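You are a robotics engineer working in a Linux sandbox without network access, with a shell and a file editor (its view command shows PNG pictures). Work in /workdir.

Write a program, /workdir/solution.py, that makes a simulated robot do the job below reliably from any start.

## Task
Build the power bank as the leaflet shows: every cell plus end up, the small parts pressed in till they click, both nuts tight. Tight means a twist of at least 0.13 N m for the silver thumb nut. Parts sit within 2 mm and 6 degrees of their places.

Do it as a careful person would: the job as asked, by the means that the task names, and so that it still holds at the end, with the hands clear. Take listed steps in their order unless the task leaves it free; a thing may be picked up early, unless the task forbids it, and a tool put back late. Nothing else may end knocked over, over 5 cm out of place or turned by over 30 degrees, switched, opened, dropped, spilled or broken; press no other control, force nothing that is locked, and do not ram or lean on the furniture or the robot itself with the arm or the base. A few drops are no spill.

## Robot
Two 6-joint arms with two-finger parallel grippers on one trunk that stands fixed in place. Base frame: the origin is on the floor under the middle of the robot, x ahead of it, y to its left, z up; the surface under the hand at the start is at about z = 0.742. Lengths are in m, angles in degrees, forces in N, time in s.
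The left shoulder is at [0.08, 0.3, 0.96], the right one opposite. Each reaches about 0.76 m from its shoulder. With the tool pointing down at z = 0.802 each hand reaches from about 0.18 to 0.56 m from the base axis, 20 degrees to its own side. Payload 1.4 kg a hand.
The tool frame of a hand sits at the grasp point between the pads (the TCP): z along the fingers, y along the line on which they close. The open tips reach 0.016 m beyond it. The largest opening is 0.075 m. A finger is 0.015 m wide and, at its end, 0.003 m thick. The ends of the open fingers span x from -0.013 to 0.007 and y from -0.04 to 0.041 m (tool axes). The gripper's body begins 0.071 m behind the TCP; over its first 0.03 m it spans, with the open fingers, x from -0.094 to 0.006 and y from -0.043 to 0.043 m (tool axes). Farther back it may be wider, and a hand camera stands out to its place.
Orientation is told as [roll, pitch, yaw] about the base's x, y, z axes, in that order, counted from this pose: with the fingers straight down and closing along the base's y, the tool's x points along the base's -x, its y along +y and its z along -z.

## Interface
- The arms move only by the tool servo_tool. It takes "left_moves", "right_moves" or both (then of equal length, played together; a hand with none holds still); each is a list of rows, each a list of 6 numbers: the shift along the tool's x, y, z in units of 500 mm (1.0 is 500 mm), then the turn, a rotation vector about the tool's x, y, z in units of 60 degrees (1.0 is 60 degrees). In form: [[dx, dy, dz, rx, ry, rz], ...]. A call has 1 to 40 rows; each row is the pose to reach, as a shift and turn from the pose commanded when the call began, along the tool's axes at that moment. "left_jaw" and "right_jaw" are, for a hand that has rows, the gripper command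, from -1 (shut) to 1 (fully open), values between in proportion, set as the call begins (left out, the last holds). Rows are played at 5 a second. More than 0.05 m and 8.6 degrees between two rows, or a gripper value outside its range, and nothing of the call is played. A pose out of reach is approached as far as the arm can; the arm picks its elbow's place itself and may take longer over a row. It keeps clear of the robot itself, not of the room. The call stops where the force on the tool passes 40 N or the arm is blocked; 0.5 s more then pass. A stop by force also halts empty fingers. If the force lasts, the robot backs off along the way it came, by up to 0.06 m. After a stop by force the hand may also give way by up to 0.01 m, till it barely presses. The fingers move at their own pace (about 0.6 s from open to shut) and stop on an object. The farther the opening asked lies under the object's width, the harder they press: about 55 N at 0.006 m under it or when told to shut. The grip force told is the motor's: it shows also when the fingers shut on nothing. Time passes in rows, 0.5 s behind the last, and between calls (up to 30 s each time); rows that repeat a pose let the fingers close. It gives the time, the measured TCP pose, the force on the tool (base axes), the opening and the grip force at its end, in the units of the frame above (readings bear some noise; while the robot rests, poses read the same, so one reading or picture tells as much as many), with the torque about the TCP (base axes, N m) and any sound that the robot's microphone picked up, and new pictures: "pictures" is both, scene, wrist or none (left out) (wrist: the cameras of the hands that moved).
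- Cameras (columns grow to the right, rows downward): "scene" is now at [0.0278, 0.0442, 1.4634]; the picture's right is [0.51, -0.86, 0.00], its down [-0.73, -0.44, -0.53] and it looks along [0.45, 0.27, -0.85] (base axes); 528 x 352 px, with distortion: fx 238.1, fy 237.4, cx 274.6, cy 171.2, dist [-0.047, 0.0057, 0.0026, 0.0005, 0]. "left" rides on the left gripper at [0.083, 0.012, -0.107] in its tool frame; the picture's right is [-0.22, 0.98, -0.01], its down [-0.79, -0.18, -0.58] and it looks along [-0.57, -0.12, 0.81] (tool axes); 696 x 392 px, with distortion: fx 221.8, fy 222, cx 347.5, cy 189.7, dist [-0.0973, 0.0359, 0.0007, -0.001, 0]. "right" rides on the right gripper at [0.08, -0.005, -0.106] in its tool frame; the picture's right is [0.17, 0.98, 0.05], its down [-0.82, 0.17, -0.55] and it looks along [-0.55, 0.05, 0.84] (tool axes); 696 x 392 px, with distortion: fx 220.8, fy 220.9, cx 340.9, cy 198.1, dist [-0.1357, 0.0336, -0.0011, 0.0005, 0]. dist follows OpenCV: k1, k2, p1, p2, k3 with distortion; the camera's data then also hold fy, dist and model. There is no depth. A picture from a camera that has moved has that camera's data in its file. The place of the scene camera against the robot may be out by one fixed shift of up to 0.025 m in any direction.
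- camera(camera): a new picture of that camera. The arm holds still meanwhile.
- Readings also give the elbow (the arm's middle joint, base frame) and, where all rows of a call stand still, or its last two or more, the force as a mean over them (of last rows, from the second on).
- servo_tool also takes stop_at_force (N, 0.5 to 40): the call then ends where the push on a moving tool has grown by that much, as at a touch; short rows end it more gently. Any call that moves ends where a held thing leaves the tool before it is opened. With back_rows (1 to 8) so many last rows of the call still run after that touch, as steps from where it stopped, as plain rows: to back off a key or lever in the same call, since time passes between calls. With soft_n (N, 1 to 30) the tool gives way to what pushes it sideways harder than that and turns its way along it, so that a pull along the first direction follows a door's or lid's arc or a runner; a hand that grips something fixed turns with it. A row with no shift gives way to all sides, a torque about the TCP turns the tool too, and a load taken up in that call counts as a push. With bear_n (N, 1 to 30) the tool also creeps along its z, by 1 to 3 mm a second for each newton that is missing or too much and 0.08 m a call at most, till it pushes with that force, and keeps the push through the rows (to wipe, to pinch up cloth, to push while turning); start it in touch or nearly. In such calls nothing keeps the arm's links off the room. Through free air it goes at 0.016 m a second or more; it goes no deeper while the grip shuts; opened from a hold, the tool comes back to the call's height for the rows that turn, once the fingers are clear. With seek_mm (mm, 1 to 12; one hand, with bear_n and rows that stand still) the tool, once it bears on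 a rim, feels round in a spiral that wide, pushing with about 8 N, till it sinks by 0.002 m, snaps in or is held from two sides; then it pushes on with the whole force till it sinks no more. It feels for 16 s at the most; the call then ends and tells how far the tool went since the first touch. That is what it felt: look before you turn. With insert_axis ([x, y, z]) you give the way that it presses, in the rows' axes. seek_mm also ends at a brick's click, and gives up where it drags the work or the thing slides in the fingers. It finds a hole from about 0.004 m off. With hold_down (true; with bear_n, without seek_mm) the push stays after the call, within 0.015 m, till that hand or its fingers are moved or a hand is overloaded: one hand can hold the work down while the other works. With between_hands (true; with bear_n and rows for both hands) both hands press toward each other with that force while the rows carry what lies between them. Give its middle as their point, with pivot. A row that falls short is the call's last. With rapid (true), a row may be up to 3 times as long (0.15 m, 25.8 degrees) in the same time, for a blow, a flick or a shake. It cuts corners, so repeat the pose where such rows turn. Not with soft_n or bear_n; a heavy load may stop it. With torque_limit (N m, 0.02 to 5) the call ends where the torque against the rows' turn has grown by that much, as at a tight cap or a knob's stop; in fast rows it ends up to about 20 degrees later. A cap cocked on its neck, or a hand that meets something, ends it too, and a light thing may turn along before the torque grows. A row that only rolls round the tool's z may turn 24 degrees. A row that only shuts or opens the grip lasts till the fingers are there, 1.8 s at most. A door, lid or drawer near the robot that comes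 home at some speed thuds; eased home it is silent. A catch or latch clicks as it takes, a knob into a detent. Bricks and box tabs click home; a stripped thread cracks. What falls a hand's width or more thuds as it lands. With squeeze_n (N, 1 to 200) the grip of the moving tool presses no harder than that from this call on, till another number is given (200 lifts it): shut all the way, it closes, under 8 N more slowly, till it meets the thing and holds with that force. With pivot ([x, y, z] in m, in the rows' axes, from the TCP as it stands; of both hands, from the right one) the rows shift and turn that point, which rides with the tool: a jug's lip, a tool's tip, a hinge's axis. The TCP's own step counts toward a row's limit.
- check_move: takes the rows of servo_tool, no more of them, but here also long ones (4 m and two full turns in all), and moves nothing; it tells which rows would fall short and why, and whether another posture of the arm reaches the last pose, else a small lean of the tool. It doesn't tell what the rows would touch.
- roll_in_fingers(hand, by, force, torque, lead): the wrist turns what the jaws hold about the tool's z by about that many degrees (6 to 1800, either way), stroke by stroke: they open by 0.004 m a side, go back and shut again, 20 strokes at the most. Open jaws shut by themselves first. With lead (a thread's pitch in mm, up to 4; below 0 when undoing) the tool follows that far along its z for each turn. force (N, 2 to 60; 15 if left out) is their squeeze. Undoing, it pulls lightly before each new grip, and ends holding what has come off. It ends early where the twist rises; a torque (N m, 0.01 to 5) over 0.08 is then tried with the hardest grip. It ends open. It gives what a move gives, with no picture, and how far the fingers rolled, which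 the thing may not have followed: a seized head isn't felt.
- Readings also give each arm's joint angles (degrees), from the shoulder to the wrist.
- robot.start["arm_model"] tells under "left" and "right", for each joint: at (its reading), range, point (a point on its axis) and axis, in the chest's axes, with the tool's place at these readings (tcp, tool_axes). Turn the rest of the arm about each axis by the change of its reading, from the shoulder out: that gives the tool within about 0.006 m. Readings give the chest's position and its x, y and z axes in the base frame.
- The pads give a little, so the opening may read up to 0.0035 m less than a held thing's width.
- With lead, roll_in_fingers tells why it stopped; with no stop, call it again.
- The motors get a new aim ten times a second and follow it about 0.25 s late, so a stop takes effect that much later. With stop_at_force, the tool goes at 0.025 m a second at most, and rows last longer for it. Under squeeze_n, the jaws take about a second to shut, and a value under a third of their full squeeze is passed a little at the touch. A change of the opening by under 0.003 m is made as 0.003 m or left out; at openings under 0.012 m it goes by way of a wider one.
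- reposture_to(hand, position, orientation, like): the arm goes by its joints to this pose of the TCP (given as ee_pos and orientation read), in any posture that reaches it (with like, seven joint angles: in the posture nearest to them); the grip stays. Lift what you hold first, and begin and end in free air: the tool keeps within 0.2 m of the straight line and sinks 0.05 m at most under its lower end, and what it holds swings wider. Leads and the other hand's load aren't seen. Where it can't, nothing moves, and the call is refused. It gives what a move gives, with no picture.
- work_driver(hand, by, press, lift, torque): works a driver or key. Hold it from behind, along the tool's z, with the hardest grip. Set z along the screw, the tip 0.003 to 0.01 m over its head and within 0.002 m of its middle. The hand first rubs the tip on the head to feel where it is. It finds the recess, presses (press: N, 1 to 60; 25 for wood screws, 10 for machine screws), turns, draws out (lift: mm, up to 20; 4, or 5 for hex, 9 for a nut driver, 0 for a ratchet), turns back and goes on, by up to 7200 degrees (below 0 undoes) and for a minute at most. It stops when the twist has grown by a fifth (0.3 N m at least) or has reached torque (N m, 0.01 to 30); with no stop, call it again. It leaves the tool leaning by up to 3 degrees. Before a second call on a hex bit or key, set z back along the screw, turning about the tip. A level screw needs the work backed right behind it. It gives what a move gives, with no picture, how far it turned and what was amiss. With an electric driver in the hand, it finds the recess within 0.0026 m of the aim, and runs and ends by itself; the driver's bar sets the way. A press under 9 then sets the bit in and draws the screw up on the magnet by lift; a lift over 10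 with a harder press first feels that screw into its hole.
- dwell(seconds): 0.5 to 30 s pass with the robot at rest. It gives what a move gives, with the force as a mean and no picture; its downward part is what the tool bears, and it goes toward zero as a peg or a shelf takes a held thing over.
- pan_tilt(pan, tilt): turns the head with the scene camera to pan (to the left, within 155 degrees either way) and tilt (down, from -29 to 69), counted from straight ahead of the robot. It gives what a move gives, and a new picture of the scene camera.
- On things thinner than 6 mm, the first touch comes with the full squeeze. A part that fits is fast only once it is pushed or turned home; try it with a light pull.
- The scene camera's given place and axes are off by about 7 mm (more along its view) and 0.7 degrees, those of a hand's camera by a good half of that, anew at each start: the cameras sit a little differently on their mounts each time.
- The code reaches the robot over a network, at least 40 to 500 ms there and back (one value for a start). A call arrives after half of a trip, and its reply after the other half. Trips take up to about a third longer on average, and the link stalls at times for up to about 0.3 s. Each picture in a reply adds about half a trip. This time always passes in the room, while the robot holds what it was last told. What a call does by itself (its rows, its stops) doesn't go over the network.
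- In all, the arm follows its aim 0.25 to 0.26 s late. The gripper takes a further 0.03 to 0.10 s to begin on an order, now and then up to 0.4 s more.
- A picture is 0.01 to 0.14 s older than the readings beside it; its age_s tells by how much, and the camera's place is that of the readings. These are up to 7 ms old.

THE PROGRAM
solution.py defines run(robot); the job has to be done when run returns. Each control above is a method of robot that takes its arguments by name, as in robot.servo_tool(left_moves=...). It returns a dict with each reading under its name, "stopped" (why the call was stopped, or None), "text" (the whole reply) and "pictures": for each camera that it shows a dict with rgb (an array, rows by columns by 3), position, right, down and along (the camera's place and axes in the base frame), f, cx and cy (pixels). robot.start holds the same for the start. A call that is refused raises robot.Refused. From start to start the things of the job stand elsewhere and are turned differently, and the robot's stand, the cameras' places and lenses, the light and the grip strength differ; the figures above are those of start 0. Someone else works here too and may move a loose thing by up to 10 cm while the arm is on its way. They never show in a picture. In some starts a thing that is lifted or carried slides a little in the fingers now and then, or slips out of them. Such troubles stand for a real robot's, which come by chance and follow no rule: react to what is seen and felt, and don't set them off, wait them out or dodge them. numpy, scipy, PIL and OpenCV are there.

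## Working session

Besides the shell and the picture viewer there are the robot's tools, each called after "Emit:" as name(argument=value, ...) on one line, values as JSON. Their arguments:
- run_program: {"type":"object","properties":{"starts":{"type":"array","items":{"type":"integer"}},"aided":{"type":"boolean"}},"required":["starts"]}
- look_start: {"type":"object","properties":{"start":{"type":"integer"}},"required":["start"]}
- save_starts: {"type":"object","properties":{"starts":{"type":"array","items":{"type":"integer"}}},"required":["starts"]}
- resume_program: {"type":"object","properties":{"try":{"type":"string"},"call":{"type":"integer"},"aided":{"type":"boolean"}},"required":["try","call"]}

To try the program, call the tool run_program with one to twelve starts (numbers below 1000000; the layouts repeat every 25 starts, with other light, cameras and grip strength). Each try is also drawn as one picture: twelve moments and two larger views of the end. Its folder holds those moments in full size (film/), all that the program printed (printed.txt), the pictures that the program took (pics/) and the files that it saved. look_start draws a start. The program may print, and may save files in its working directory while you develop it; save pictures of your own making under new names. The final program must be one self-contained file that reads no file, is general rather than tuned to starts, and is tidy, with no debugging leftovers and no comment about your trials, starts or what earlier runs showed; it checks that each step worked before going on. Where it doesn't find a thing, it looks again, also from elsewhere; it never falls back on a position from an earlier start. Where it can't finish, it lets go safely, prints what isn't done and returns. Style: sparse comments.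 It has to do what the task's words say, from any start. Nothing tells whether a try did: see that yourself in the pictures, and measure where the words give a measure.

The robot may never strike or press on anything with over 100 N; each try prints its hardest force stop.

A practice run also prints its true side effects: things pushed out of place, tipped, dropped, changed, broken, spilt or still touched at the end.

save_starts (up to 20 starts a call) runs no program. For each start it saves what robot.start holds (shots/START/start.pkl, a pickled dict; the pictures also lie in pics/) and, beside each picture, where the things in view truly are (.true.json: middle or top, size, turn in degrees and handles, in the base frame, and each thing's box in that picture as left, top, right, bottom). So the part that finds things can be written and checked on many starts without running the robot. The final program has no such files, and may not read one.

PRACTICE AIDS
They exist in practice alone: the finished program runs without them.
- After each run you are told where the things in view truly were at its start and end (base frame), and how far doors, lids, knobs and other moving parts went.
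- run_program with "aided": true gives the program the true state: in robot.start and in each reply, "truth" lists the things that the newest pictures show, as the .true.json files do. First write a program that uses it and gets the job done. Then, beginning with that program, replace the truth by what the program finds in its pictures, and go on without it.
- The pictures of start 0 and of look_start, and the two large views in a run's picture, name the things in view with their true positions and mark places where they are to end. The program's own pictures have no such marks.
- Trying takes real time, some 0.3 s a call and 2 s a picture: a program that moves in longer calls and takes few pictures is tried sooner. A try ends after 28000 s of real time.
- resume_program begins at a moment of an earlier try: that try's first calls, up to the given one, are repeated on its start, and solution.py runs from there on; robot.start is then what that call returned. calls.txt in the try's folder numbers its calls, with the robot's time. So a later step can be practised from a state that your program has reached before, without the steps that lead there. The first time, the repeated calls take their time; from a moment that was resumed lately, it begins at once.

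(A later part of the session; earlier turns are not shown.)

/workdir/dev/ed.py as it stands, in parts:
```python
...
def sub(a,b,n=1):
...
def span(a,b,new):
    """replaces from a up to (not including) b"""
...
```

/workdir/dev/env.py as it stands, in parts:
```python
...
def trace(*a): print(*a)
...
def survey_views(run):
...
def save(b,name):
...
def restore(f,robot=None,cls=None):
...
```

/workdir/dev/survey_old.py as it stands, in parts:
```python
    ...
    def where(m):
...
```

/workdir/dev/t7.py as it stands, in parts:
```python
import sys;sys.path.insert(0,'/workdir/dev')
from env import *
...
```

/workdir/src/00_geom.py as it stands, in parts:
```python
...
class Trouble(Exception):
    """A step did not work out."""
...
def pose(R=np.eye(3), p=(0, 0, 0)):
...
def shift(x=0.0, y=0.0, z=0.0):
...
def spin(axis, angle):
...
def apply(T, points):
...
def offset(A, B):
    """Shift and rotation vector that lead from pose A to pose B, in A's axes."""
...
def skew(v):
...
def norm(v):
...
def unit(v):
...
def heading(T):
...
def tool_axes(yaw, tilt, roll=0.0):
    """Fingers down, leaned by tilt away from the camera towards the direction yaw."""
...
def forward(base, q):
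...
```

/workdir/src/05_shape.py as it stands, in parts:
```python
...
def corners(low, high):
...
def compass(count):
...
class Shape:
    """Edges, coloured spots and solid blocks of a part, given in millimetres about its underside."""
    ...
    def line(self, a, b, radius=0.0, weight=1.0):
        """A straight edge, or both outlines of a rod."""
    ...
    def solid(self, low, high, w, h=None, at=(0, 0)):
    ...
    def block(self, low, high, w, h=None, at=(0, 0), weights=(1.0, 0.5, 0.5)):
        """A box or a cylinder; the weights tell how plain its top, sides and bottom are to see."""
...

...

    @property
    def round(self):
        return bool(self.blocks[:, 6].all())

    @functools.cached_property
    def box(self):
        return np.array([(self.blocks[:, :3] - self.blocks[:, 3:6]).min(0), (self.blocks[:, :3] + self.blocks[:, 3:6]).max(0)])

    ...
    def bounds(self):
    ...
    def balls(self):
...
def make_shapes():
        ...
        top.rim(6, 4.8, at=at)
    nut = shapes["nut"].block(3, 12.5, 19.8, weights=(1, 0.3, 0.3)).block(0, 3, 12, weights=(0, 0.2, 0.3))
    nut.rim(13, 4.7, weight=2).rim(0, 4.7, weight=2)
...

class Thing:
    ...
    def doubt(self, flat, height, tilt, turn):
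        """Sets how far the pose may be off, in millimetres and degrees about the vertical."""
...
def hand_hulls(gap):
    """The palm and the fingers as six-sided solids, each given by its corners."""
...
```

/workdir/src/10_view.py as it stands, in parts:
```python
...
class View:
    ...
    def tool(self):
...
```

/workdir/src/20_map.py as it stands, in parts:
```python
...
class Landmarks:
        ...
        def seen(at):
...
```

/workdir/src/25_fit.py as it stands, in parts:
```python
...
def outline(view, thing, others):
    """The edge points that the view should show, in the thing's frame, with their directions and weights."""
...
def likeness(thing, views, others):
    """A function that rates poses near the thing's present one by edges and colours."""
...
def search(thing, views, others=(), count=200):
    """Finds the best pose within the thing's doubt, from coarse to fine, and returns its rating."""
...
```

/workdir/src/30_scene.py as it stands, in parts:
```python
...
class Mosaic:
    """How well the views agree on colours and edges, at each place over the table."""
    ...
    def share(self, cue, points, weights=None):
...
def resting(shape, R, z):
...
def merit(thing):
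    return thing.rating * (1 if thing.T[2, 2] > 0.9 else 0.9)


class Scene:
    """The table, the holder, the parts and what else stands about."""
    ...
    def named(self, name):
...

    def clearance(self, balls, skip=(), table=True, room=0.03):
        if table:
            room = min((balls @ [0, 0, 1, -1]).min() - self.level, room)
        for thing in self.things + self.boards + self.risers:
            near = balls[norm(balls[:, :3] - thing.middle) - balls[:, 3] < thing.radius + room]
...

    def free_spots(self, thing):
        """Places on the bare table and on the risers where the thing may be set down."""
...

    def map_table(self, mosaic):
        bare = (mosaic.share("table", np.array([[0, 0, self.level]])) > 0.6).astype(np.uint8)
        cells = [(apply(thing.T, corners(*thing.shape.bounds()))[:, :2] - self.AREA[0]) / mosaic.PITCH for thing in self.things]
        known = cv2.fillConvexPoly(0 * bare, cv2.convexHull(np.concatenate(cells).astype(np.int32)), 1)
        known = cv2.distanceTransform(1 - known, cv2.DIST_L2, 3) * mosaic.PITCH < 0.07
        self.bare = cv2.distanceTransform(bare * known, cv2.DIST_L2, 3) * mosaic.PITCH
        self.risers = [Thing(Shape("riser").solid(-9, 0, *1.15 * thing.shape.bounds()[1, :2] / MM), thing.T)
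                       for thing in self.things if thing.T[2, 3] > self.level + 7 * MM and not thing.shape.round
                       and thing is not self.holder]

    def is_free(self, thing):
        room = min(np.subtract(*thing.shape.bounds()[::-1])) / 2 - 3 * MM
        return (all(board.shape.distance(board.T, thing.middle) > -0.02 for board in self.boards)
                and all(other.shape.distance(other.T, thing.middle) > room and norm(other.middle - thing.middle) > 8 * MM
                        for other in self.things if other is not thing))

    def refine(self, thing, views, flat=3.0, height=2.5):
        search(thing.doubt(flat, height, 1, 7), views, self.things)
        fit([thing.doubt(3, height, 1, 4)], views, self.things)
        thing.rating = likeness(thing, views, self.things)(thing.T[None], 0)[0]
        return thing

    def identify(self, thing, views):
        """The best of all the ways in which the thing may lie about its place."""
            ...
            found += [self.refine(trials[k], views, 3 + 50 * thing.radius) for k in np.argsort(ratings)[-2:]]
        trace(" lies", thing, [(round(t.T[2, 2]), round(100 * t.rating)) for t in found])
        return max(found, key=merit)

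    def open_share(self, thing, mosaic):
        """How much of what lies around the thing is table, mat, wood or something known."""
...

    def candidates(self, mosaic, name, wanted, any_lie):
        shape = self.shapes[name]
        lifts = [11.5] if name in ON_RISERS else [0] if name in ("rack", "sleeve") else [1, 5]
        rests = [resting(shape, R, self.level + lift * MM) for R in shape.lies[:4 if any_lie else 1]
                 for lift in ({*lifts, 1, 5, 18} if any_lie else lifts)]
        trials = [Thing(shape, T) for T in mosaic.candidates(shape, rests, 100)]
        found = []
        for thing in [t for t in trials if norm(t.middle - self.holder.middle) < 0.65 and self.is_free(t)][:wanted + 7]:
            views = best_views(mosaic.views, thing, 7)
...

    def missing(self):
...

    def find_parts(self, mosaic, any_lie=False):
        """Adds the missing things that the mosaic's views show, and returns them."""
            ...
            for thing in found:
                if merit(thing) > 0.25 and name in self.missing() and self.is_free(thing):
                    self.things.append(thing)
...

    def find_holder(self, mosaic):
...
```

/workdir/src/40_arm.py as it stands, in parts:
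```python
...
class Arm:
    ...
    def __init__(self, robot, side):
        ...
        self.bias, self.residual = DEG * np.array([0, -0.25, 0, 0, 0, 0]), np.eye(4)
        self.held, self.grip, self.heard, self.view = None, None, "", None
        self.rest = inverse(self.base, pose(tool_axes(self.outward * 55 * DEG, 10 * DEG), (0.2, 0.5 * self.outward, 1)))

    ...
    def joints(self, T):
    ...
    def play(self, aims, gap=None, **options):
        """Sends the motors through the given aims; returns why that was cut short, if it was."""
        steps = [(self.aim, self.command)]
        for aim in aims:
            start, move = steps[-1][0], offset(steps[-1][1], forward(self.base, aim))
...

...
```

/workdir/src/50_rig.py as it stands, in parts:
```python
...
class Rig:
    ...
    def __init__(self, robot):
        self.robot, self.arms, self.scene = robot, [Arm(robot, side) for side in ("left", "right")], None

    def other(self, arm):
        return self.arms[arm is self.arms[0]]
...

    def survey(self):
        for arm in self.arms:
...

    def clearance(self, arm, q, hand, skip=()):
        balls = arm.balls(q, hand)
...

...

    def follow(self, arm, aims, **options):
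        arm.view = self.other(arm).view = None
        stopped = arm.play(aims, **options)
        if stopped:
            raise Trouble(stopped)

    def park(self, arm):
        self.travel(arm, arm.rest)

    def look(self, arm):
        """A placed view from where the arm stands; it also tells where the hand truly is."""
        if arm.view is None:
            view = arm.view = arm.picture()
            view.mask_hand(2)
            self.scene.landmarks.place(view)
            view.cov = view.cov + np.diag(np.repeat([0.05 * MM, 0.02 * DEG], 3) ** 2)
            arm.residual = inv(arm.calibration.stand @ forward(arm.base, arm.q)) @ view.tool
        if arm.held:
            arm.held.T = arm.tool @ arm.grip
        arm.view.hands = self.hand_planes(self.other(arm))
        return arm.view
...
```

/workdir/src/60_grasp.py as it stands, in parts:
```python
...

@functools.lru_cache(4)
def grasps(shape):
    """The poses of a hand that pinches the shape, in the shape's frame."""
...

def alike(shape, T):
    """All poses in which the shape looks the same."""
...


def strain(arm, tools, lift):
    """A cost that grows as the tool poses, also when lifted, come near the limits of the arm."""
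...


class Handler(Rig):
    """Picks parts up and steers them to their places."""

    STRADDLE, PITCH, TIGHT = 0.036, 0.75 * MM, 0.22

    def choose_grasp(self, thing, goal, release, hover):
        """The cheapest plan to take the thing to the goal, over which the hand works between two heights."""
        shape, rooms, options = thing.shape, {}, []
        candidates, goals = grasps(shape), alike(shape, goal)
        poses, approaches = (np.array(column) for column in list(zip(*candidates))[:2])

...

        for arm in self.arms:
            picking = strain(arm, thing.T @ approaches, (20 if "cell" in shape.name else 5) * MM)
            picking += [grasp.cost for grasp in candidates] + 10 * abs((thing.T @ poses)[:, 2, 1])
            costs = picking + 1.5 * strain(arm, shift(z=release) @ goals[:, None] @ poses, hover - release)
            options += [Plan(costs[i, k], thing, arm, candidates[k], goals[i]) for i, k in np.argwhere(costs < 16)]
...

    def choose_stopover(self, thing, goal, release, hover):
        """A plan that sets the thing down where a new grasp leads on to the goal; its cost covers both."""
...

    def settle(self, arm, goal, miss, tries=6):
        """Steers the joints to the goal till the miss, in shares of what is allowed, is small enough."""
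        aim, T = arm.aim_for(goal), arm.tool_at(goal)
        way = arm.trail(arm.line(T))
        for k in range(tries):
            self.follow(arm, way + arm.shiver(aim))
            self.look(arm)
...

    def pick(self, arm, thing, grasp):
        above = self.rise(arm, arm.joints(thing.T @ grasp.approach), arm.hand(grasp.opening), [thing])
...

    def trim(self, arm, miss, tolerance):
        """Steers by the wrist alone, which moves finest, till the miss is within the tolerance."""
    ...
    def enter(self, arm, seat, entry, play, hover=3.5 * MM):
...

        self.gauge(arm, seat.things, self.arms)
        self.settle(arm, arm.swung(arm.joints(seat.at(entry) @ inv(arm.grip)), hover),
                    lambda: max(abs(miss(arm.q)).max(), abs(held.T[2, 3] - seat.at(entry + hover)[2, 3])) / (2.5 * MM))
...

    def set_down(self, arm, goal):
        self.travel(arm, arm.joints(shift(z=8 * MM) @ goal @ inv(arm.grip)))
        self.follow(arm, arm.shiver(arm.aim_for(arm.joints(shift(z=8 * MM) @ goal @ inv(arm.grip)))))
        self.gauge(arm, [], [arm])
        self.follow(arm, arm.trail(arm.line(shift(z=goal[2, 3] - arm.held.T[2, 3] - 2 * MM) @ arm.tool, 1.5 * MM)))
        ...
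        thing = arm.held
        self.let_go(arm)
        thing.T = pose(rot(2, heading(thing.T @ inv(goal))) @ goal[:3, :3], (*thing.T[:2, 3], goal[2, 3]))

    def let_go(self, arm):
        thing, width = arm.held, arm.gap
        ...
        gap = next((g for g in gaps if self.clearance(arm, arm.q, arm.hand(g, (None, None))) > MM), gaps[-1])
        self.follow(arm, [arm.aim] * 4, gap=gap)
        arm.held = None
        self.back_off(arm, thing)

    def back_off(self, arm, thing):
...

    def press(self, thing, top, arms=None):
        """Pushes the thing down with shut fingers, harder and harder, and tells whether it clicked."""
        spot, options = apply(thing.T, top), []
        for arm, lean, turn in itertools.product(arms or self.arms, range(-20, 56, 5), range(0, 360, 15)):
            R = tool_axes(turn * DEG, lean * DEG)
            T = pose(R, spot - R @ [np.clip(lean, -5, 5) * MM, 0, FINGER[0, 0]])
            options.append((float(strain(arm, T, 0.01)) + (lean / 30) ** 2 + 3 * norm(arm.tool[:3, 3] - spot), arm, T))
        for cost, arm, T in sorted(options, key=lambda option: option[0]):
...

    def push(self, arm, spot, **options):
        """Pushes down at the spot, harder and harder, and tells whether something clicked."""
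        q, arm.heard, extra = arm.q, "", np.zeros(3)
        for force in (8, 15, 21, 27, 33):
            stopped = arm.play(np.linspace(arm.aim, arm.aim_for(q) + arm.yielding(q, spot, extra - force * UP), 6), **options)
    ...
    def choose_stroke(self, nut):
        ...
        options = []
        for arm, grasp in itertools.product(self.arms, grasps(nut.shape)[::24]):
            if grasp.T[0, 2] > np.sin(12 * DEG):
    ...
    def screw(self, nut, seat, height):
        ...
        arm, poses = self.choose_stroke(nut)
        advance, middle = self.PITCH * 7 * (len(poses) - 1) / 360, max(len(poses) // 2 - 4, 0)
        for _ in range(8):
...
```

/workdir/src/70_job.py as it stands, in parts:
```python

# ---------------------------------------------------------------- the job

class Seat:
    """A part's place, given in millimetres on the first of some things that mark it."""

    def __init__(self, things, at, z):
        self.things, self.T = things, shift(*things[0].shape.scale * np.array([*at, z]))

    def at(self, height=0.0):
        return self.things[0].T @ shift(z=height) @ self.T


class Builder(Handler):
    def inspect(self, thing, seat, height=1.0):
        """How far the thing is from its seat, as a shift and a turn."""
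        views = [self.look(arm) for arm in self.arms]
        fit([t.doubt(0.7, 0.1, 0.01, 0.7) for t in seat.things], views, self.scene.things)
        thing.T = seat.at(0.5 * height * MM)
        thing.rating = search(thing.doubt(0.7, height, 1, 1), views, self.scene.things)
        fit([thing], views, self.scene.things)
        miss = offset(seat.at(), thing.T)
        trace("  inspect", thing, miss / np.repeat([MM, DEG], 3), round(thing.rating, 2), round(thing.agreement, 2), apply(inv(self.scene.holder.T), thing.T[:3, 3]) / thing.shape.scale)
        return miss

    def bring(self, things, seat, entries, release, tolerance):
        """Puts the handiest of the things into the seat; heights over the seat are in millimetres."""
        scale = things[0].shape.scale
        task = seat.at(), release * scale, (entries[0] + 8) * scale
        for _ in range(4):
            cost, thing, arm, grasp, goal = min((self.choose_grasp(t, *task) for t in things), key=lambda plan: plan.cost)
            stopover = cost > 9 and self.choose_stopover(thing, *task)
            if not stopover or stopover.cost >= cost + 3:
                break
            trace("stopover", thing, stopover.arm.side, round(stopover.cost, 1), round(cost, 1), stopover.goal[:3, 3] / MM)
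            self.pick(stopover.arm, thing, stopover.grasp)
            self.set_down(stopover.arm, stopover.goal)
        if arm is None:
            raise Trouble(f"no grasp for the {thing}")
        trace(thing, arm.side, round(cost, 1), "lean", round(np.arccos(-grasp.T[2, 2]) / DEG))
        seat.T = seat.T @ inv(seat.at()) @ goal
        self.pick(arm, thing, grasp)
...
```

View /workdir/v/a.png

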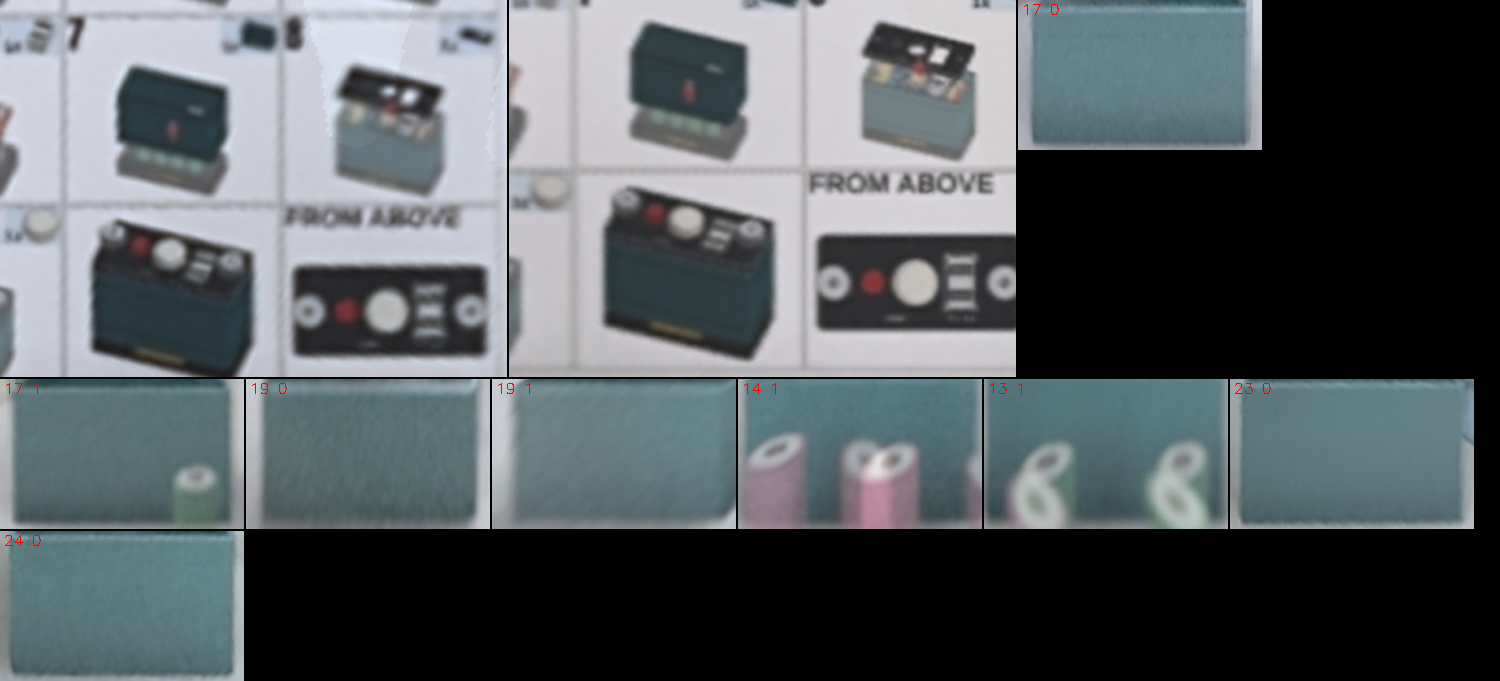

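```bash
cd /workdir && cp -r src /tmp/src_before_loop && cat > /tmp/e.py <<'E'
import sys;sys.path.insert(0,'/workdir/dev')
from ed import *
# ---- things and scene
sub('''    @property
    def radius(self):''','''    @property
    def upright(self):
        return self.T[2, 2] > 0.9

    @property
    def radius(self):''')
sub('return thing.rating * (1 if thing.T[2, 2] > 0.9 else 0.9)','return thing.rating * (1 if thing.upright else 0.9)')
sub('.block(0, 3, 12, weights=(0, 0.2, 0.3))','.block(0, 3, 12, weights=(0, 0.2, 1))')
span('        trace(" lies", thing','    def open_share','''        evidence = [(merit(t) - 0.2) * sum((outline(view, t, others)[2] ** 2).sum() for view in views) for t in found]
        trace(" lies", thing, [(round(t.T[2, 2]), round(100 * t.rating), round(e)) for t, e in zip(found, evidence)])
        return found[np.argmax(evidence)] if max(evidence) > 0 else max(found, key=merit)

''')
span('    def clearance(self, balls, skip=(), table=True, room=0.03):','        for thing in self.things + self.boards + self.risers:','''    def loose(self, name=None):
        return [t for t in self.things if t.shape.name in ([name] if name else PARTS) and t not in self.stack]

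    def clearance(self, balls, skip=(), table=True, room=0.03):
        if table:
            heights = balls @ [0, 0, 1, -1] - self.level
            low = balls[heights < room + 0.02]
            to_clutter = self.clutter.query(low[:, :3], distance_upper_bound=0.08)[0] - low[:, 3] - 0.01
            room = min(heights.min(), to_clutter.min(initial=room))
''')
span('    def map_table(self, mosaic):','    def is_free(','''    def map_table(self, mosaic):
        """Notes the bare table about the work, the risers, and where unknown things lie."""
        table, mat = (mosaic.share(colour, np.array([[0, 0, self.level]])) for colour in ("table", "mat"))
        bare = (table > 0.6).astype(np.uint8)
        cells = [(apply(thing.T, corners(*thing.shape.bounds()))[:, :2] - self.AREA[0]) / mosaic.PITCH for thing in self.things]
        known = cv2.fillConvexPoly(0 * bare, cv2.convexHull(np.concatenate(cells).astype(np.int32)), 1)
        known = cv2.distanceTransform(1 - known, cv2.DIST_L2, 3) * mosaic.PITCH < 0.1
        self.bare = cv2.distanceTransform(bare * known, cv2.DIST_L2, 3) * mosaic.PITCH
        self.risers = [Thing(Shape("riser").solid(-9, 0, *1.15 * thing.shape.bounds()[1, :2] / MM), thing.T)
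                       for thing in self.things if thing.T[2, 3] > self.level + 7 * MM and thing.shape.name in ON_RISERS]
        points = mosaic.grid[::4, ::4][cv2.blur(table + mat, (5, 5))[::4, ::4] < 0.25]
        points = np.c_[points, np.full(len(points), self.level + 0.01)]
        self.note_clutter(points[apply(inv(self.holder.T), points)[:, 0] > 0.25])

    def note_clutter(self, points):
        self.clutter = cKDTree(points[np.min([t.shape.distance(t.T, points) for t in self.things], axis=0) > 0.03])

    def move_stack(self, base, before):
        for thing in self.stack:
            if thing is not base:
                thing.T = base.T @ inv(before) @ thing.T

''')
sub('''lifts, 1, 5, 18} if any_lie else lifts)]''','''lifts, 1, 5, 18, on_stack} if any_lie else lifts)]''')
sub('''        shape = self.shapes[name]
        lifts =''','''        shape, on_stack = self.shapes[name], max(2 * t.middle[2] - t.T[2, 3] - self.level for t in self.stack[1:] or self.things[1:2]) / MM
        lifts =''')
sub('[:wanted + 7]','[:12]')
# ---- rig
span('    def survey(self):','    def clearance(self, arm','''    def survey(self, centre, take):
        """Views from high over the whole work, which both arms take in turn from their rests."""
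        views = []
        for arm in self.arms:
            s, towards = arm.outward, np.arctan2(*(centre - arm.base)[1::-1])
            for aside, distance, lean, turn, z in self.SURVEY:
                bearing = s * min(s * towards + aside * DEG, 40 * DEG)
                place = (*(arm.base + distance * rot(2, bearing)[:, 0])[:2], z)
                aim = arm.aim_for(arm.joints(pose(tool_axes(bearing + s * turn * DEG, lean * DEG), place)))
                arm.play([aim] * 3, gap=0.02)
                views.append(take(arm))
            arm.play([arm.aim_for(arm.rest)])
        return views

''')
sub('''        steps = [(self.aim, self.command)]
''','''        steps, self.view = [(self.aim, self.command)], None
''')
span('    def follow(self, arm, aims, **options):','    def park(','''    def follow(self, arm, aims, **options):
        self.other(arm).view = None
        stopped = arm.play(aims, **options)
        if arm.held and arm.gap < 0.6 * arm.width:
            thing, arm.held = arm.held, None
            thing.T = arm.tool @ arm.grip
            self.lose(thing, "slipped out of the fingers")
        if stopped:
            raise Trouble(stopped)

    def lose(self, thing, how):
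        self.scene.things.remove(thing)
        self.last_seen = thing.middle
        raise Trouble(f"the {thing} {how}")

    def make_room(self, arm, path):
        if min(map(self.apart(arm, arm.hand()), path)) < 0.04:
            self.park(self.other(arm))

''')
sub('''[Arm(robot, side) for side in ("left", "right")], None
''','''[Arm(robot, side) for side in ("left", "right")], None
        self.last_seen = None
''')
sub('self.held, self.grip, self.heard, self.view = None, None, "", None','self.held, self.grip, self.width, self.heard, self.view = None, None, 0.0, "", None')
# ---- grasps
span('@functools.lru_cache(4)\ndef grasps','def alike(','''def grasps(thing):
    """The poses of a hand that pinches the thing as it lies, in the thing's frame."""
    return grasps_from(thing.shape, (0, 0, 1) if thing.upright else tuple(thing.T[2, :3].round(2)))


@functools.lru_cache(4)
def grasps_from(shape, up):
    found, scale, upright = [], shape.scale, up == (0, 0, 1)
    for x, y, turn, width, tip, top, cost in PINCHES[shape.name]:
        axes = rot(2, np.arange(turn, 360, 15 if shape.round else 180) * DEG)[:, :, 1]
        axes = axes[abs(axes @ up) < 0.14]
        ahead = unit(np.cross(axes, up))
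        frames = pose(np.stack([ahead, axes, np.cross(ahead, axes)], -1), scale * np.array([x, y, (tip + top) / 2]))
        depth = (top - tip) / 2 if upright else np.clip(-((shape.edges[:, :3] - frames[:1, :3, 3].sum(0) / scale) @ up).min() - 1.5, 1, 4.5)
        for lean, twist in itertools.product(range(-45, 71, 5), (0, 12, -12, 24, -24, 35, -35) if width > 30 and upright else (0,)):
            pad = PAD @ tool_axes(0, lean * DEG).T
            z = -depth * scale - pad[:, 2].min()
            touching = pad[(pad[:, 2] + z > -(tip + top) / 2 * scale) & (pad[:, 2] + z < depth * scale)]
            T = pose(tool_axes(0, lean * DEG), (-touching[:, 0].mean(), 0, z))
            opening = width * scale / np.cos(twist * DEG) + 16 * MM * abs(np.tan(twist * DEG)) + 14 * MM
            found += [Grasp(*poses, width * scale, min(opening, 0.075), cost + (lean / 50) ** 2 + abs(twist) / 8)
                      for poses in frames[:, None] @ spin(2, [0, twist * DEG]) @ T if opening < 0.084]
    return found


''')
span('def strain(arm, tools, lift):','class Handler','')
sub('''    def choose_grasp(self, thing, goal''','''    def strain(self, arm, tools, lift):
        """A cost that grows as the tool poses, also when lifted, come near the limits of the arm."""
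        outer = np.r_[apply(arm.calibration.mount, corners((-0.024, -0.024, -0.03), (0.024, 0.024, 0))), hand_hulls(0.03)[-1]]
        fine = (abs(tools[..., 2, 1]) < 0.25) & ((tools[..., 2, :3] @ outer.T).min(-1) + tools[..., 2, 3] > self.scene.level)
        room, costs = np.minimum(*(arm.room(arm.joints(shift(z=z) @ tools[fine])) for z in (0, lift))), np.full(fine.shape, np.inf)
        costs[fine] = np.where(room > 0, 3 * np.exp(-abs(room) / (7 * DEG)) + 10 * abs(tools[fine][:, 2, 1]), np.inf)
        return costs

    def choose_grasp(self, thing, goal''')
sub('candidates, goals = grasps(shape), alike(shape, goal)','candidates, goals = grasps(thing), alike(shape, goal)')
sub('picking = strain(arm, thing.T @ approaches, (20','picking = self.strain(arm, thing.T @ approaches, (20')
sub('picking += [grasp.cost for grasp in candidates] + 10 * abs((thing.T @ poses)[:, 2, 1])','picking += [grasp.cost for grasp in candidates] + RANDOM.uniform(0, min(self.setbacks, 3), len(poses))')
sub('1.5 * strain(arm','1.5 * self.strain(arm')
sub('float(strain(arm, T, 0.01))','self.strain(arm, T[None], 0.01)[0]')
sub('''0.036, 0.75 * MM, 0.22
''','''0.036, 0.75 * MM, 0.22
    setbacks = 0
''')
sub('grasps(nut.shape)[::24]','grasps(nut)[::24]')
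span('    def choose_stopover(','    def settle(','''    def ease(self, spots, candidates, costs):
        """For each spot, the least cost of holding a thing there in one of the grasps, whose other costs are given by arm."""
        total = np.full(spots.shape[:-2], np.inf)
        for arm in self.arms:
            level = [self.strain(arm, spots[::len(spots) // 5 + 1] @ grasp.T, 0).min() if cost < 16 else np.inf
                     for grasp, cost in zip(candidates, costs[arm])]
            for k in np.argsort(costs[arm] + level)[:min(12, np.isfinite(level).sum())]:
                total = np.minimum(total, costs[arm][k] + self.strain(arm, spots @ candidates[k].T, 5 * MM))
        return total

    def choose_stopover(self, thing, task=None, lie=np.eye(3)):
        """A plan that sets the thing down where a new grasp can go on with the task; its cost covers both."""
        shape, start, candidates = thing.shape, thing.T, grasps(thing)
        spots = self.scene.free_spots(thing)[:, None] @ spin(2, np.arange(24) * 15 * DEG) @ resting(shape, lie, 0)
        best = Plan(np.inf, thing, None, None, None)
        if not candidates or not len(spots):
            return best
        _, approaches, _, _, own = (np.array(column) for column in zip(*candidates))
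        remoteness = sum(norm(spots[..., :2, 3] - arm.base[:2]) for arm in self.arms)
        costs = self.ease(spots, candidates, {arm: own + self.strain(arm, start @ approaches, 5 * MM) for arm in self.arms})
        costs += 3 * remoteness + RANDOM.uniform(0, 0.5, costs.shape)
        if task:
            goal, release, hover = task
            candidates = candidates[::24 if shape.round else 1]
            poses, _, _, _, own = (np.array(column) for column in zip(*candidates))
            tools = shift(z=release) @ alike(shape, goal)[:, None] @ poses
            going = self.ease(spots, candidates, {arm: own + self.strain(arm, tools, hover - release).min(0) for arm in self.arms})
            costs += np.min([np.roll(going, k, 1) for k in range(0, 24, 24 // len(tools))], axis=0, initial=30)
        for tried in range(25):
            k = np.unravel_index(costs.argmin(), costs.shape)
            if costs[k] == np.inf or (tried > 5 and (best.cost < 30 or best.arm is None)):
                break
            costs += 3 * np.exp(-norm(spots[..., :3, 3] - spots[k][:3, 3]) / 0.05 - norm(spots[..., :3, 0] - spots[k][:3, 0]) * (not shape.round))
            plan = self.choose_grasp(thing, spots[k], MM, 8 * MM)
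            thing.T = spots[k]
            onward = min(self.choose_grasp(thing, *task).cost, 30 + 20 * remoteness[k]) if task and plan.arm else 3 * remoteness[k]
            thing.T = start
            best = min(best, plan._replace(cost=plan.cost + onward), key=lambda plan: plan.cost)
        return best

    def choose_turn(self, thing):
        """A plan that sets the thing down as much nearer to upright as one grasp can turn it."""
        for tilt in (0, 10) if thing.T[2, 2] > -0.5 else (90, 80) if len(thing.shape.lies) > 2 else (60, 70, 80, 90):
            lies = [rot(axis, sign * tilt * DEG) for axis in (0, 1) for sign in (1, -1)][:1 if thing.shape.round or not tilt else 4]
            plan = min((self.choose_stopover(thing, lie=lie) for lie in lies), key=lambda plan: plan.cost)
            if plan.arm:
                break
        return plan

''')
sub('''        way = arm.trail(arm.line(T))
        for k in range(tries):''','''        way = arm.trail(arm.line(T))
        self.make_room(arm, [goal])
        for k in range(tries):''')
span('    def pick(self, arm, thing, grasp):','    def trim(','''    def confirm(self, arm, thing):
        """Makes sure that the thing still lies where it was seen."""
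        views, before = [self.look(arm)], thing.T
        fit([thing.doubt(3, 0.5, 0.5, 3)], views, self.scene.things)
        rating = likeness(thing, views, self.scene.things)(thing.T[None], 0)[0]
        if rating < 0.4:
            rival = Thing(thing.shape, before).doubt(5, 0.5, 0.5, 6)
            others = [other for other in self.scene.things if other is not thing]
            better = search(rival, views, others, 400)
            if better > 1.15 * rating:
                fit([rival], views, others)
                thing.T, rating = rival.T, better
        trace("  seen", (thing.T - before)[:3, 3] / MM, round(rating, 2), round(thing.agreement, 2), round(arm.view.support))
        if rating < 0.22:
            self.lose(thing, "is no longer where it was")
        if norm(thing.T[:3, 3] - before[:3, 3]) > 7 * MM:
            raise Trouble(f"the {thing} has moved")

    def pick(self, plan):
        _, thing, arm, grasp, _ = plan
        above = self.rise(arm, arm.joints(thing.T @ grasp.approach), arm.hand(grasp.opening), [thing])
        self.travel(arm, above[min(3, len(above) - 1)], grasp.opening)
        self.confirm(arm, thing)
        T = thing.T @ grasp.approach
        allowed = MM * np.array([1.5, 1.5, 1.5 if T[2, 3] > self.scene.level + 0.05 and thing.radius > 0.03 else 0.6])
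        self.settle(arm, arm.joints(T), lambda: (abs(arm.tool - T)[:3, 3] / allowed).max())
        self.confirm(arm, thing)
        self.follow(arm, [arm.aim] * 9, gap=0, squeeze_n=6)
        self.follow(arm, [arm.aim] * 2, gap=0, squeeze_n=30)
        trace("  gap", arm.gap / MM, round(grasp.width / MM, 1))
        if not -4 * MM < arm.gap - grasp.width < 2 * MM:
            self.follow(arm, [arm.aim] * 4, gap=max(grasp.opening, arm.gap + 8 * MM))
            self.back_off(arm, thing)
            self.lose(thing, "was not caught well")
        arm.held, arm.width = thing, arm.gap
        arm.grip = inv(self.look(arm).tool) @ thing.T @ grasp.approach @ inv(grasp.T)
        arm.grip = shift(y=(inv(grasp.T) - arm.grip)[1, 3]) @ arm.grip
        self.gauge(arm, slip=(0.5, 0.5))

    def gauge(self, arm, base=None, slip=(1.5, 2.0)):
        """Finds the held part, and with both cameras the base that it goes on, in new pictures."""
        views, held, trials = [self.look(a) for a in (self.arms if base else [arm])], arm.held, []
        R, p = inv(arm.grip)[:3, :3], inv(arm.grip)[:3, 3]
        for slide, swing in slip, (4, 8):
            lever = np.block([[R, skew(p) @ R], [0 * R, R]]) * np.r_[MM * np.array([slide, 0.6, slide]), DEG * np.array([0.7, swing, 0.7])]
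            held.T, held.cov = arm.tool @ arm.grip, lever @ lever.T
            trials.append((search(held, views, self.scene.things) * 0.85 ** len(trials), held.T, held.cov))
            if trials[0][0] > 0.45:
                break
        held.rating, held.T, held.cov = max(trials, key=lambda trial: trial[0])
        before = base and base.T
        fit([held] + ([base.doubt(0.7, 0.1, 0.01, 0.7)] if base else []), views, self.scene.things, loose_views=True)
        if base:
            self.scene.move_stack(base, before)
        trace("   gauge", offset(arm.grip, inv(arm.view.tool) @ held.T) / np.repeat([MM, DEG], 3), [round(100 * t[0]) for t in trials], round(held.agreement, 2), base and (offset(before, base.T)[[0, 1, 5]] / [MM, MM, DEG], round(float(base.agreement), 2)))
        arm.residual = inv(arm.calibration.stand @ forward(arm.base, arm.q)) @ arm.view.tool
        arm.grip = inv(arm.tool) @ held.T

''')
sub('self.gauge(arm, seat.things, self.arms)\n','''self.gauge(arm, seat.base)
        if not self.can_hold(arm, seat.at(seat.release), -2.5 * MM):
            return False
''')
sub('self.gauge(arm, [], [arm])','self.gauge(arm)',2)
sub('''    def set_down(self, arm, goal):''','''    def can_hold(self, arm, goal, room=0.0):
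        q = arm.joints(goal @ inv(arm.grip))
        return arm.room(q) > -2 * DEG and self.clearance(arm, q, arm.hand(load=(None, None))) > room

    def set_aside(self, arm):
        """Sets the held thing down on a free spot nearby, upright if the grip allows it."""
        thing = arm.held
        places = self.scene.free_spots(thing)[:, None] @ spin(2, np.arange(24) * 15 * DEG)
        for lie in np.eye(3), (arm.tool @ arm.grip)[:3, :3]:
            spots = (places @ resting(thing.shape, lie, 0)).reshape(-1, 4, 4)
            costs = self.strain(arm, spots @ inv(arm.grip), 0.01) + 4 * norm(spots[:, :3, 3] - thing.middle) - 200 * spots[:, 2, 3]
            for k in np.argsort(costs)[:min(300, np.isfinite(costs).sum())]:
                if self.can_hold(arm, shift(z=4 * MM) @ spots[k]):
                    return self.set_down(arm, spots[k])
        raise Trouble(f"there is no room to set the {thing} down")

    def set_down(self, arm, goal):''')
sub('''        self.let_go(arm)
        thing.T = pose(rot(2, heading(thing.T @ inv(goal))) @ goal[:3, :3], (*thing.T[:2, 3], goal[2, 3]))
''','''        thing.T = pose(rot(2, heading(thing.T @ inv(goal))) @ goal[:3, :3], (*thing.T[:2, 3], goal[2, 3]))
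        self.let_go(arm)
''')
sub('''        self.follow(arm, [arm.aim] * 4, gap=gap)
        arm.held = None
''','''        arm.held = None
        self.follow(arm, [arm.aim] * 4, gap=gap)
''')
sub('def press(self, thing, top, arms=None):','def press(self, thing, top):')
sub('itertools.product(arms or self.arms, range(-20','itertools.product(self.arms, range(-20')
sub('def push(self, arm, spot, **options):','def push(self, arm, spot, forces=(8, 15, 21, 27, 33), **options):')
sub('for force in (8, 15, 21, 27, 33):','for force in forces:')
sub('''        advance, middle = self.PITCH''','''        self.make_room(arm, arm.joints(nut.T @ poses))
        advance, middle = self.PITCH''')
open('/workdir/src/70_job.py','w').write('''

# ---------------------------------------------------------------- the job

# A part, what it goes on and where, the height and play of each mouth on its way in, and where it is let go (mm).
Step = collections.namedtuple("Step", "name base at z mouths release")
STEPS = [
    *(Step("pink cell", "holder", at, 4, [(66, 2.2), (18, 0.8)], 11) for at in POCKETS[:4]),
    *(Step("green cell", "holder", at, 4, [(66, 2.2), (18, 0.8)], 11) for at in POCKETS[4:]),
    Step("contact plate", "holder", (0, 0), 69.8, [(30, 1.2)], 1),
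    Step("charge board", "contact plate", (0, 0), 4.8, [(1.2, 0.5)], 1),
    Step("lamp chip", "charge board", LAMP_AT, 3, [(1.6, 0.5)], 1),
    Step("port block", "charge board", PORT_AT, 3, [(1.6, 0.5)], 1),
    Step("sleeve", "holder", (0, 0), 16.2, [(84, 3), (58, 2), (6, 0.5)], 0.5),
    Step("top plate", "holder", (0, 0), 86.2, [(13, 0.5)], 1),
    *(Step("nut", "top plate", at, 6, [(7, 0.4)], 6) for at in STUDS),
    Step("button", "top plate", BUTTON_AT, 0, [(6, 0.3)], 1),
    Step("dome", "top plate", LAMP_AT, 0, [(6, 0.4)], 1),
]
SNAPS = "charge board", "lamp chip", "port block", "button", "dome"


class Seat:
    def __init__(self, step, scene):
        self.name, self.base, self.clicked = step.name, scene.named(step.base)[0], False
        scale = self.base.shape.scale
        self.T, self.mouths, self.release = shift(*scale * np.array([*step.at, step.z])), scale * np.array(step.mouths), scale * step.release
        self.hover = self.mouths[0, 0] + 8 * MM

    def at(self, height=0.0):
        return self.base.T @ shift(z=height) @ self.T

    def nearest(self, thing):
        """The one of the seat's equal poses that is turned most like the thing."""
        return min(alike(thing.shape, self.at()), key=lambda T: norm(offset(T, thing.T)[3:]))

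    def miss(self, thing):
        """How far the thing lies beside and over its seat, and how far it is turned."""
        d = offset(self.nearest(thing), thing.T)
        return norm(d[:2]), d[2], norm(d[3:5 if thing.shape.round else 6])

    def holds(self, thing):
        beside, over, turned = self.miss(thing)
        return beside < 2 * MM and turned < 5 * DEG and -3 * MM < over < self.mouths[-1, 0] + 2 * MM


class Builder(Handler):
    """Follows the leaflet, and looks after each step at what has come of it."""

    def take_stock(self):
        for arm in self.arms:
            arm.play([arm.aim_for(arm.rest)], gap=0.02)
        centre = self.work_centre()
        for aside in 0, 0.12, -0.12:
            with contextlib.suppress(Trouble):
                scene = Scene(self.survey(centre + [0, aside, 0], Arm.picture))
                mosaic = Mosaic(scene.views, *scene.AREA)
                scene.find_holder(mosaic)
                self.scene = scene
                break
        else:
            raise Trouble("the cell holder is not to be seen")
        found = scene.find_parts(mosaic) + scene.find_parts(mosaic, any_lie=True)
        scene.map_table(mosaic)
        scene.views = []
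        self.unsure = [thing for thing in found if thing.shape.name in PARTS
                       and (thing.shape.name == "nut" or not thing.upright or thing.rating < (0.4 if thing.radius < 0.025 else 0.3))]

    def views_of(self, points, count, skip=(), **options):
        views = []
        for k in range(count):
            nearest = sorted(self.arms, key=lambda arm: norm(arm.base - points.mean(0)) + 0.15 * (arm.view in views[k - 1:]))
            arm = next((arm for arm in nearest if self.watch(arm, points, [view.eye for view in views], skip=skip, **options)), None)
            views += [self.look(arm)] if arm else []
        return views

    def review(self, thing):
        """Looks closely at a thing from several sides, to see that it is there and how it lies."""
        views = self.views_of(apply(thing.T, corners(*thing.shape.bounds())) + 2 * MM * UP, 3, [thing], slopes=(35, 65))
        self.unsure.remove(thing)
        if views:
            found = self.scene.identify(self.scene.refine(thing, views), views)
            thing.T, thing.rating = found.T, found.rating
            trace("review", thing, thing.middle / MM, round(thing.T[2, 2]), round(thing.rating, 2))
            if thing.rating < 0.27:
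                self.lose(thing, "was not what it seemed")

    def seek(self):
        """Looks for the missing parts, first about the place where one was last seen, then all over the table."""
        scene = self.scene
        if self.last_seen is not None:
            spot = np.array([*self.last_seen[:2], scene.level + 0.02])
            views = self.views_of(spot + np.r_[0.11 * compass(10), 0.05 * compass(6)], 4, slopes=(55, 80), near=0.22)
            area, self.last_seen = (spot[:2] - 0.2, spot[:2] + 0.2), None
        else:
            for arm in sorted(self.arms, key=lambda arm: -arm.tool[2, 3]):
                self.park(arm)
            views, area = self.survey(scene.holder.middle + RANDOM.uniform(-0.1, 0.1, 3), self.look), scene.AREA
        if views:
            mosaic = Mosaic(views, *area)
            self.unsure += scene.find_parts(mosaic, least=0.4) + scene.find_parts(mosaic, any_lie=True)
            scene.note_clutter(scene.clutter.data)

    def fetch(self, seat):
        """Picks up a part for the seat, or else does what is needed to get at one."""
        task, things = (seat.at(), seat.release, seat.hover), self.scene.loose(seat.name)
        plans = [self.choose_grasp(thing, *task) if thing.upright else Plan(np.inf, thing, None, None, None) for thing in things]
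        for plan in sorted(plans, key=lambda plan: plan.cost):
            thing = plan.thing
            trace("plan", thing, thing.middle / MM, plan.arm and plan.arm.side, round(plan.cost, 1), plan.arm and round(np.arccos(-plan.grasp.T[2, 2]) / DEG))
            if plan.cost > 9:
                stopover = self.choose_stopover(thing, task) if thing.upright else self.choose_turn(thing)
                if stopover.cost < plan.cost + 3:
                    return self.shunt(stopover)
            if plan.arm:
                seat.T = inv(seat.base.T) @ plan.goal
                return self.pick(plan)
        for other in sorted(self.scene.loose(), key=lambda other: other.shape.distance(other.T, thing.middle))[1:4]:
            stopover = self.choose_stopover(other) if other.upright else self.choose_turn(other)
            if stopover.arm:
                return self.shunt(stopover)
        raise Trouble(f"no hand can take the {seat.name}")

    def shunt(self, plan):
        trace("shunt", plan.thing, plan.arm.side, round(plan.cost, 1), plan.goal[:3, 3] / MM, round(plan.goal[2, 2], 2))
        turned = not plan.thing.upright
        self.pick(plan)
        self.set_down(plan.arm, plan.goal)
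        if turned:
            self.unsure.append(plan.thing)

    def insert(self, arm, seat):
        """Takes the held part into its seat, and tells whether it went in."""
        thing = arm.held
        self.look(arm)
        if not self.can_hold(arm, seat.at(seat.release), -2.5 * MM):
            return False
        if seat.miss(thing)[0] > 4 * MM:
            self.travel(arm, arm.joints(seat.at(seat.hover) @ inv(arm.grip)))
        edges = thing.shape.balls()[::len(thing.shape.balls()) // 24, :3]
        eye = self.look(arm).eye
        self.watch(self.other(arm), np.r_[apply(thing.T, edges), apply(seat.at(seat.mouths[-1, 0]), edges[::2])], [eye], skip=[thing])
        arm.heard = ""
        for (mouth, play), depth in zip(seat.mouths, [*seat.mouths[1:, 0] + 6 * MM, seat.release]):
            if thing.shape.name == "nut":
                return any(self.start_nut(arm, seat, mouth) for _ in range(8))
            if seat.miss(thing)[1] > mouth - 3 * MM and not any(self.enter(arm, seat, mouth, play) for _ in range(8)):
                return False
            self.sink(arm, seat, depth)
            self.look(arm)
        if seat.name in SNAPS:
            seat.clicked = arm.clicked or self.push(arm, thing.middle, gap=0, squeeze_n=50)
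        elif seat.miss(thing)[1] > seat.release + 1.5 * MM:
            self.push(arm, thing.middle, (5, 10), gap=0, squeeze_n=50)
        return True

    def inspect(self, thing, seat):
        """Finds the part in or on its seat, with both cameras."""
        views, before = [self.look(arm) for arm in self.arms], seat.base.T
        fit([seat.base.doubt(0.7, 0.1, 0.01, 0.7)], views, self.scene.things)
        self.scene.move_stack(seat.base, before)
        trials, others = [], [other for other in self.scene.things if other is not thing]
        for T in seat.nearest(thing), thing.T:
            trials.append(Thing(thing.shape, T).doubt(0.7, 1.5, 1, 1))
            trials[-1].rating = search(trials[-1], views, others) * 0.95 ** len(trials)
        best = max(trials, key=merit)
        fit([best], views, others)
        thing.T, thing.rating = best.T, best.rating
        trace("  inspect", thing, offset(seat.nearest(thing), thing.T) / np.repeat([MM, DEG], 3), round(thing.rating, 2), round(best.agreement, 2))
        if thing.rating < 0.18 and not seat.clicked:
            self.lose(thing, "is not to be seen in its place")

    def finish(self, thing, seat):
        """Drives a part that lies in its seat home, and tells whether it is fast there."""
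        over = seat.miss(thing)[1]
        if seat.name == "nut":
            self.screw(thing, seat, np.clip(over, 0, 5 * MM))
            return True
        if seat.clicked if seat.name in SNAPS else over < 1.5 * MM:
            return True
        if (seat.name in SNAPS or thing.shape.round) and not seat.pressed:
            seat.pressed = True
            seat.clicked = self.press(thing, UP * (3 * MM if seat.name == "charge board" else thing.shape.bounds()[1, 2]))
            self.inspect(thing, seat)
        else:
            self.setbacks += 1
            self.fetch(seat)
        return False

    def advance(self, seat):
        """Does the next thing that the step needs, and returns the part once it is home."""
        arm = next((arm for arm in self.arms if arm.held), None)
        seated = next(filter(seat.holds, self.scene.loose(seat.name)), None)
        if arm:
            thing, seat.pressed = arm.held, False
            if thing.shape.name == seat.name and self.insert(arm, seat):
                self.look(arm)
                self.let_go(arm)
                self.inspect(thing, seat)
                return seat.clicked and thing
            self.setbacks += 1
            self.set_aside(arm)
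        elif self.unsure:
            self.review(self.unsure[0])
        elif self.last_seen is not None or not self.scene.loose(seat.name):
            self.seek()
        elif seated:
            return self.finish(seated, seat) and seated
        else:
            self.fetch(seat)
        return None

    def carry_out(self, step):
        seat, self.setbacks, reason = Seat(step, self.scene), 0, f"the {step.name} does not go home"
        for _ in range(40):
            try:
                thing = self.advance(seat)
            except (Trouble, self.robot.Refused) as trouble:
                trace("TROUBLE", trouble)
                thing, reason, self.setbacks = None, str(trouble), self.setbacks + 1
            if thing:
                thing.T = seat.nearest(thing)
                self.scene.stack.append(thing)
                return
            if self.setbacks > 9:
                break
        raise Trouble(reason)

    def withdraw(self):
        for arm in sorted(self.arms, key=lambda arm: not arm.held) * 2 if self.scene else []:
            with contextlib.suppress(Trouble, self.robot.Refused):
                if arm.held:
                    self.set_aside(arm)
                if norm(arm.q - arm.rest) > 10 * DEG:
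                    self.park(arm)


def run(robot):
    builder, steps = Builder(robot), list(STEPS)
    try:
        builder.take_stock()
        while steps:
            builder.carry_out(steps[0])
            steps.pop(0)
        print("The power bank is built.")
    except (Trouble, robot.Refused) as trouble:
        print(f"Stopped: {trouble}. Not done: {', '.join(step.name for step in steps)}.")
    finally:
        builder.withdraw()
''')
sub('self.name, self.base, self.clicked = step.name, scene.named(step.base)[0], False','self.name, self.base, self.clicked, self.pressed = step.name, scene.named(step.base)[0], False, False')
sub('def find_parts(self, mosaic, any_lie=False):','def find_parts(self, mosaic, any_lie=False, least=0.25):')
sub('if merit(thing) > 0.25 and name','if merit(thing) > least and name')
sub('        self.last_seen = None\n','        self.last_seen, self.unsure = None, []\n')
E
python /tmp/e.py
cat > dev/mk.py <<'E'
"""saves a surveyed Builder for each layout"""
from t1 import *
class R0: pass
for s in map(int,sys.argv[1:]):
    L=[];env.trace=lambda *a:L.append(a)
    if s<12:
        D,cal,V=survey_views(f'/workdir/runs/010_start{s}');r=R0();r.start=D[0];b=Builder(r);b.scene=Scene(V)
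        for a in b.arms: a.calibration=cal[a.side];a.reading=a.aim=a.aim_for(a.rest);a.command=forward(a.base,a.aim);a.gap=.02
    else: b=restore(f'022_start{s}/s0' if s!=15 else '016_start15/s0',None,Builder)
    sc=b.scene;b.last_seen=None;b.unsure=[];sc.risers=[]
    for v in sc.views: v.__dict__.pop('colours',0)
    m=Mosaic(sc.views,*sc.AREA);sc.find_holder(m);sc.find_parts(m);sc.find_parts(m,True);sc.map_table(m);sc.views=[]
    print(s,sc.missing(),[(t,round(t.T[2,2])) for t in sc.things if not t.upright],len(sc.clutter.data),end='; ',flush=True)
    if s in(22,3): print([a[1:] for a in L if a[0]==' lies' and str(a[1]) in('nut','pink cell')][:5])
    b.robot=R0();b.robot.n=0;os.makedirs('/workdir/runs/off',exist_ok=True)
    with contextlib.redirect_stdout(None): save(b,f'/workdir/runs/off/{s}')
E
(python dev/mk.py 3 12 13 14 15 16 17 18 0 1 2 4 5 > /tmp/a 2>&1 & python dev/mk.py 22 19 20 21 23 24 6 7 8 9 10 11 > /tmp/b 2>&1; wait); tail -c 1500 /tmp/a /tmp/b
```

```text
Still running in the background as job /tmp/bash_jobs.1000/4be761e2de91 (pid 6599).
```

```bash
cat /tmp/bash_jobs.1000/4be761e2de91/std*
```

```text
==> /tmp/a <==
3 {} [(pink cell, 0)] 710; [(nut, [(1, 52, 169), (1, 51, 161), (-1, 38, 83), (0, 16, -32), (0, 22, -1)]), (nut, [(1, 43, 127), (1, 43, 127), (-1, 33, 57), (0, 17, -26), (0, 25, 12)]), (nut, [(1, 39, 112), (1, 32, 70), (-1, 18, -24), (0, 20, -12), (0, 13, -45)]), (pink cell, [(0, 38, 90), (1, 7, -94), (0, 24, 12), (0, 38, 90)]), (pink cell, [(1, 16, -25), (1, 68, 311), (0, 2, -102), (0, 6, -79)])]
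12 {} [] 285; 13 {} [] 483; 14 {} [] 304; 15 {} [(nut, 0)] 469; 16 {} [] 444; 17 {} [(port block, -1)] 198; 18 {} [] 479; 0 {} [] 745; 1 {} [] 1064; 2 {} [] 623; 4 {} [] 223; 5 {} [] 570; 
==> /tmp/b <==
22 {} [] 452; [(nut, [(1, 50, 165), (1, 50, 164), (-1, 44, 112), (0, 26, 21), (0, 23, 2)]), (nut, [(1, 44, 128), (1, 44, 128), (-1, 42, 103), (0, 23, 5), (0, 23, 4)]), (nut, [(1, 13, -36), (1, 14, -36), (-1, 9, -70), (0, 30, 38), (0, 31, 44)])]
19 {} [] 596; 20 {} [] 280; 21 {} [] 685; 23 {} [] 1189; 24 {} [] 391; 6 {} [] 427; 7 {} [] 357; 8 {} [] 306; 9 {} [] 256; 10 {} [] 903; 11 {} [] 275; 
```

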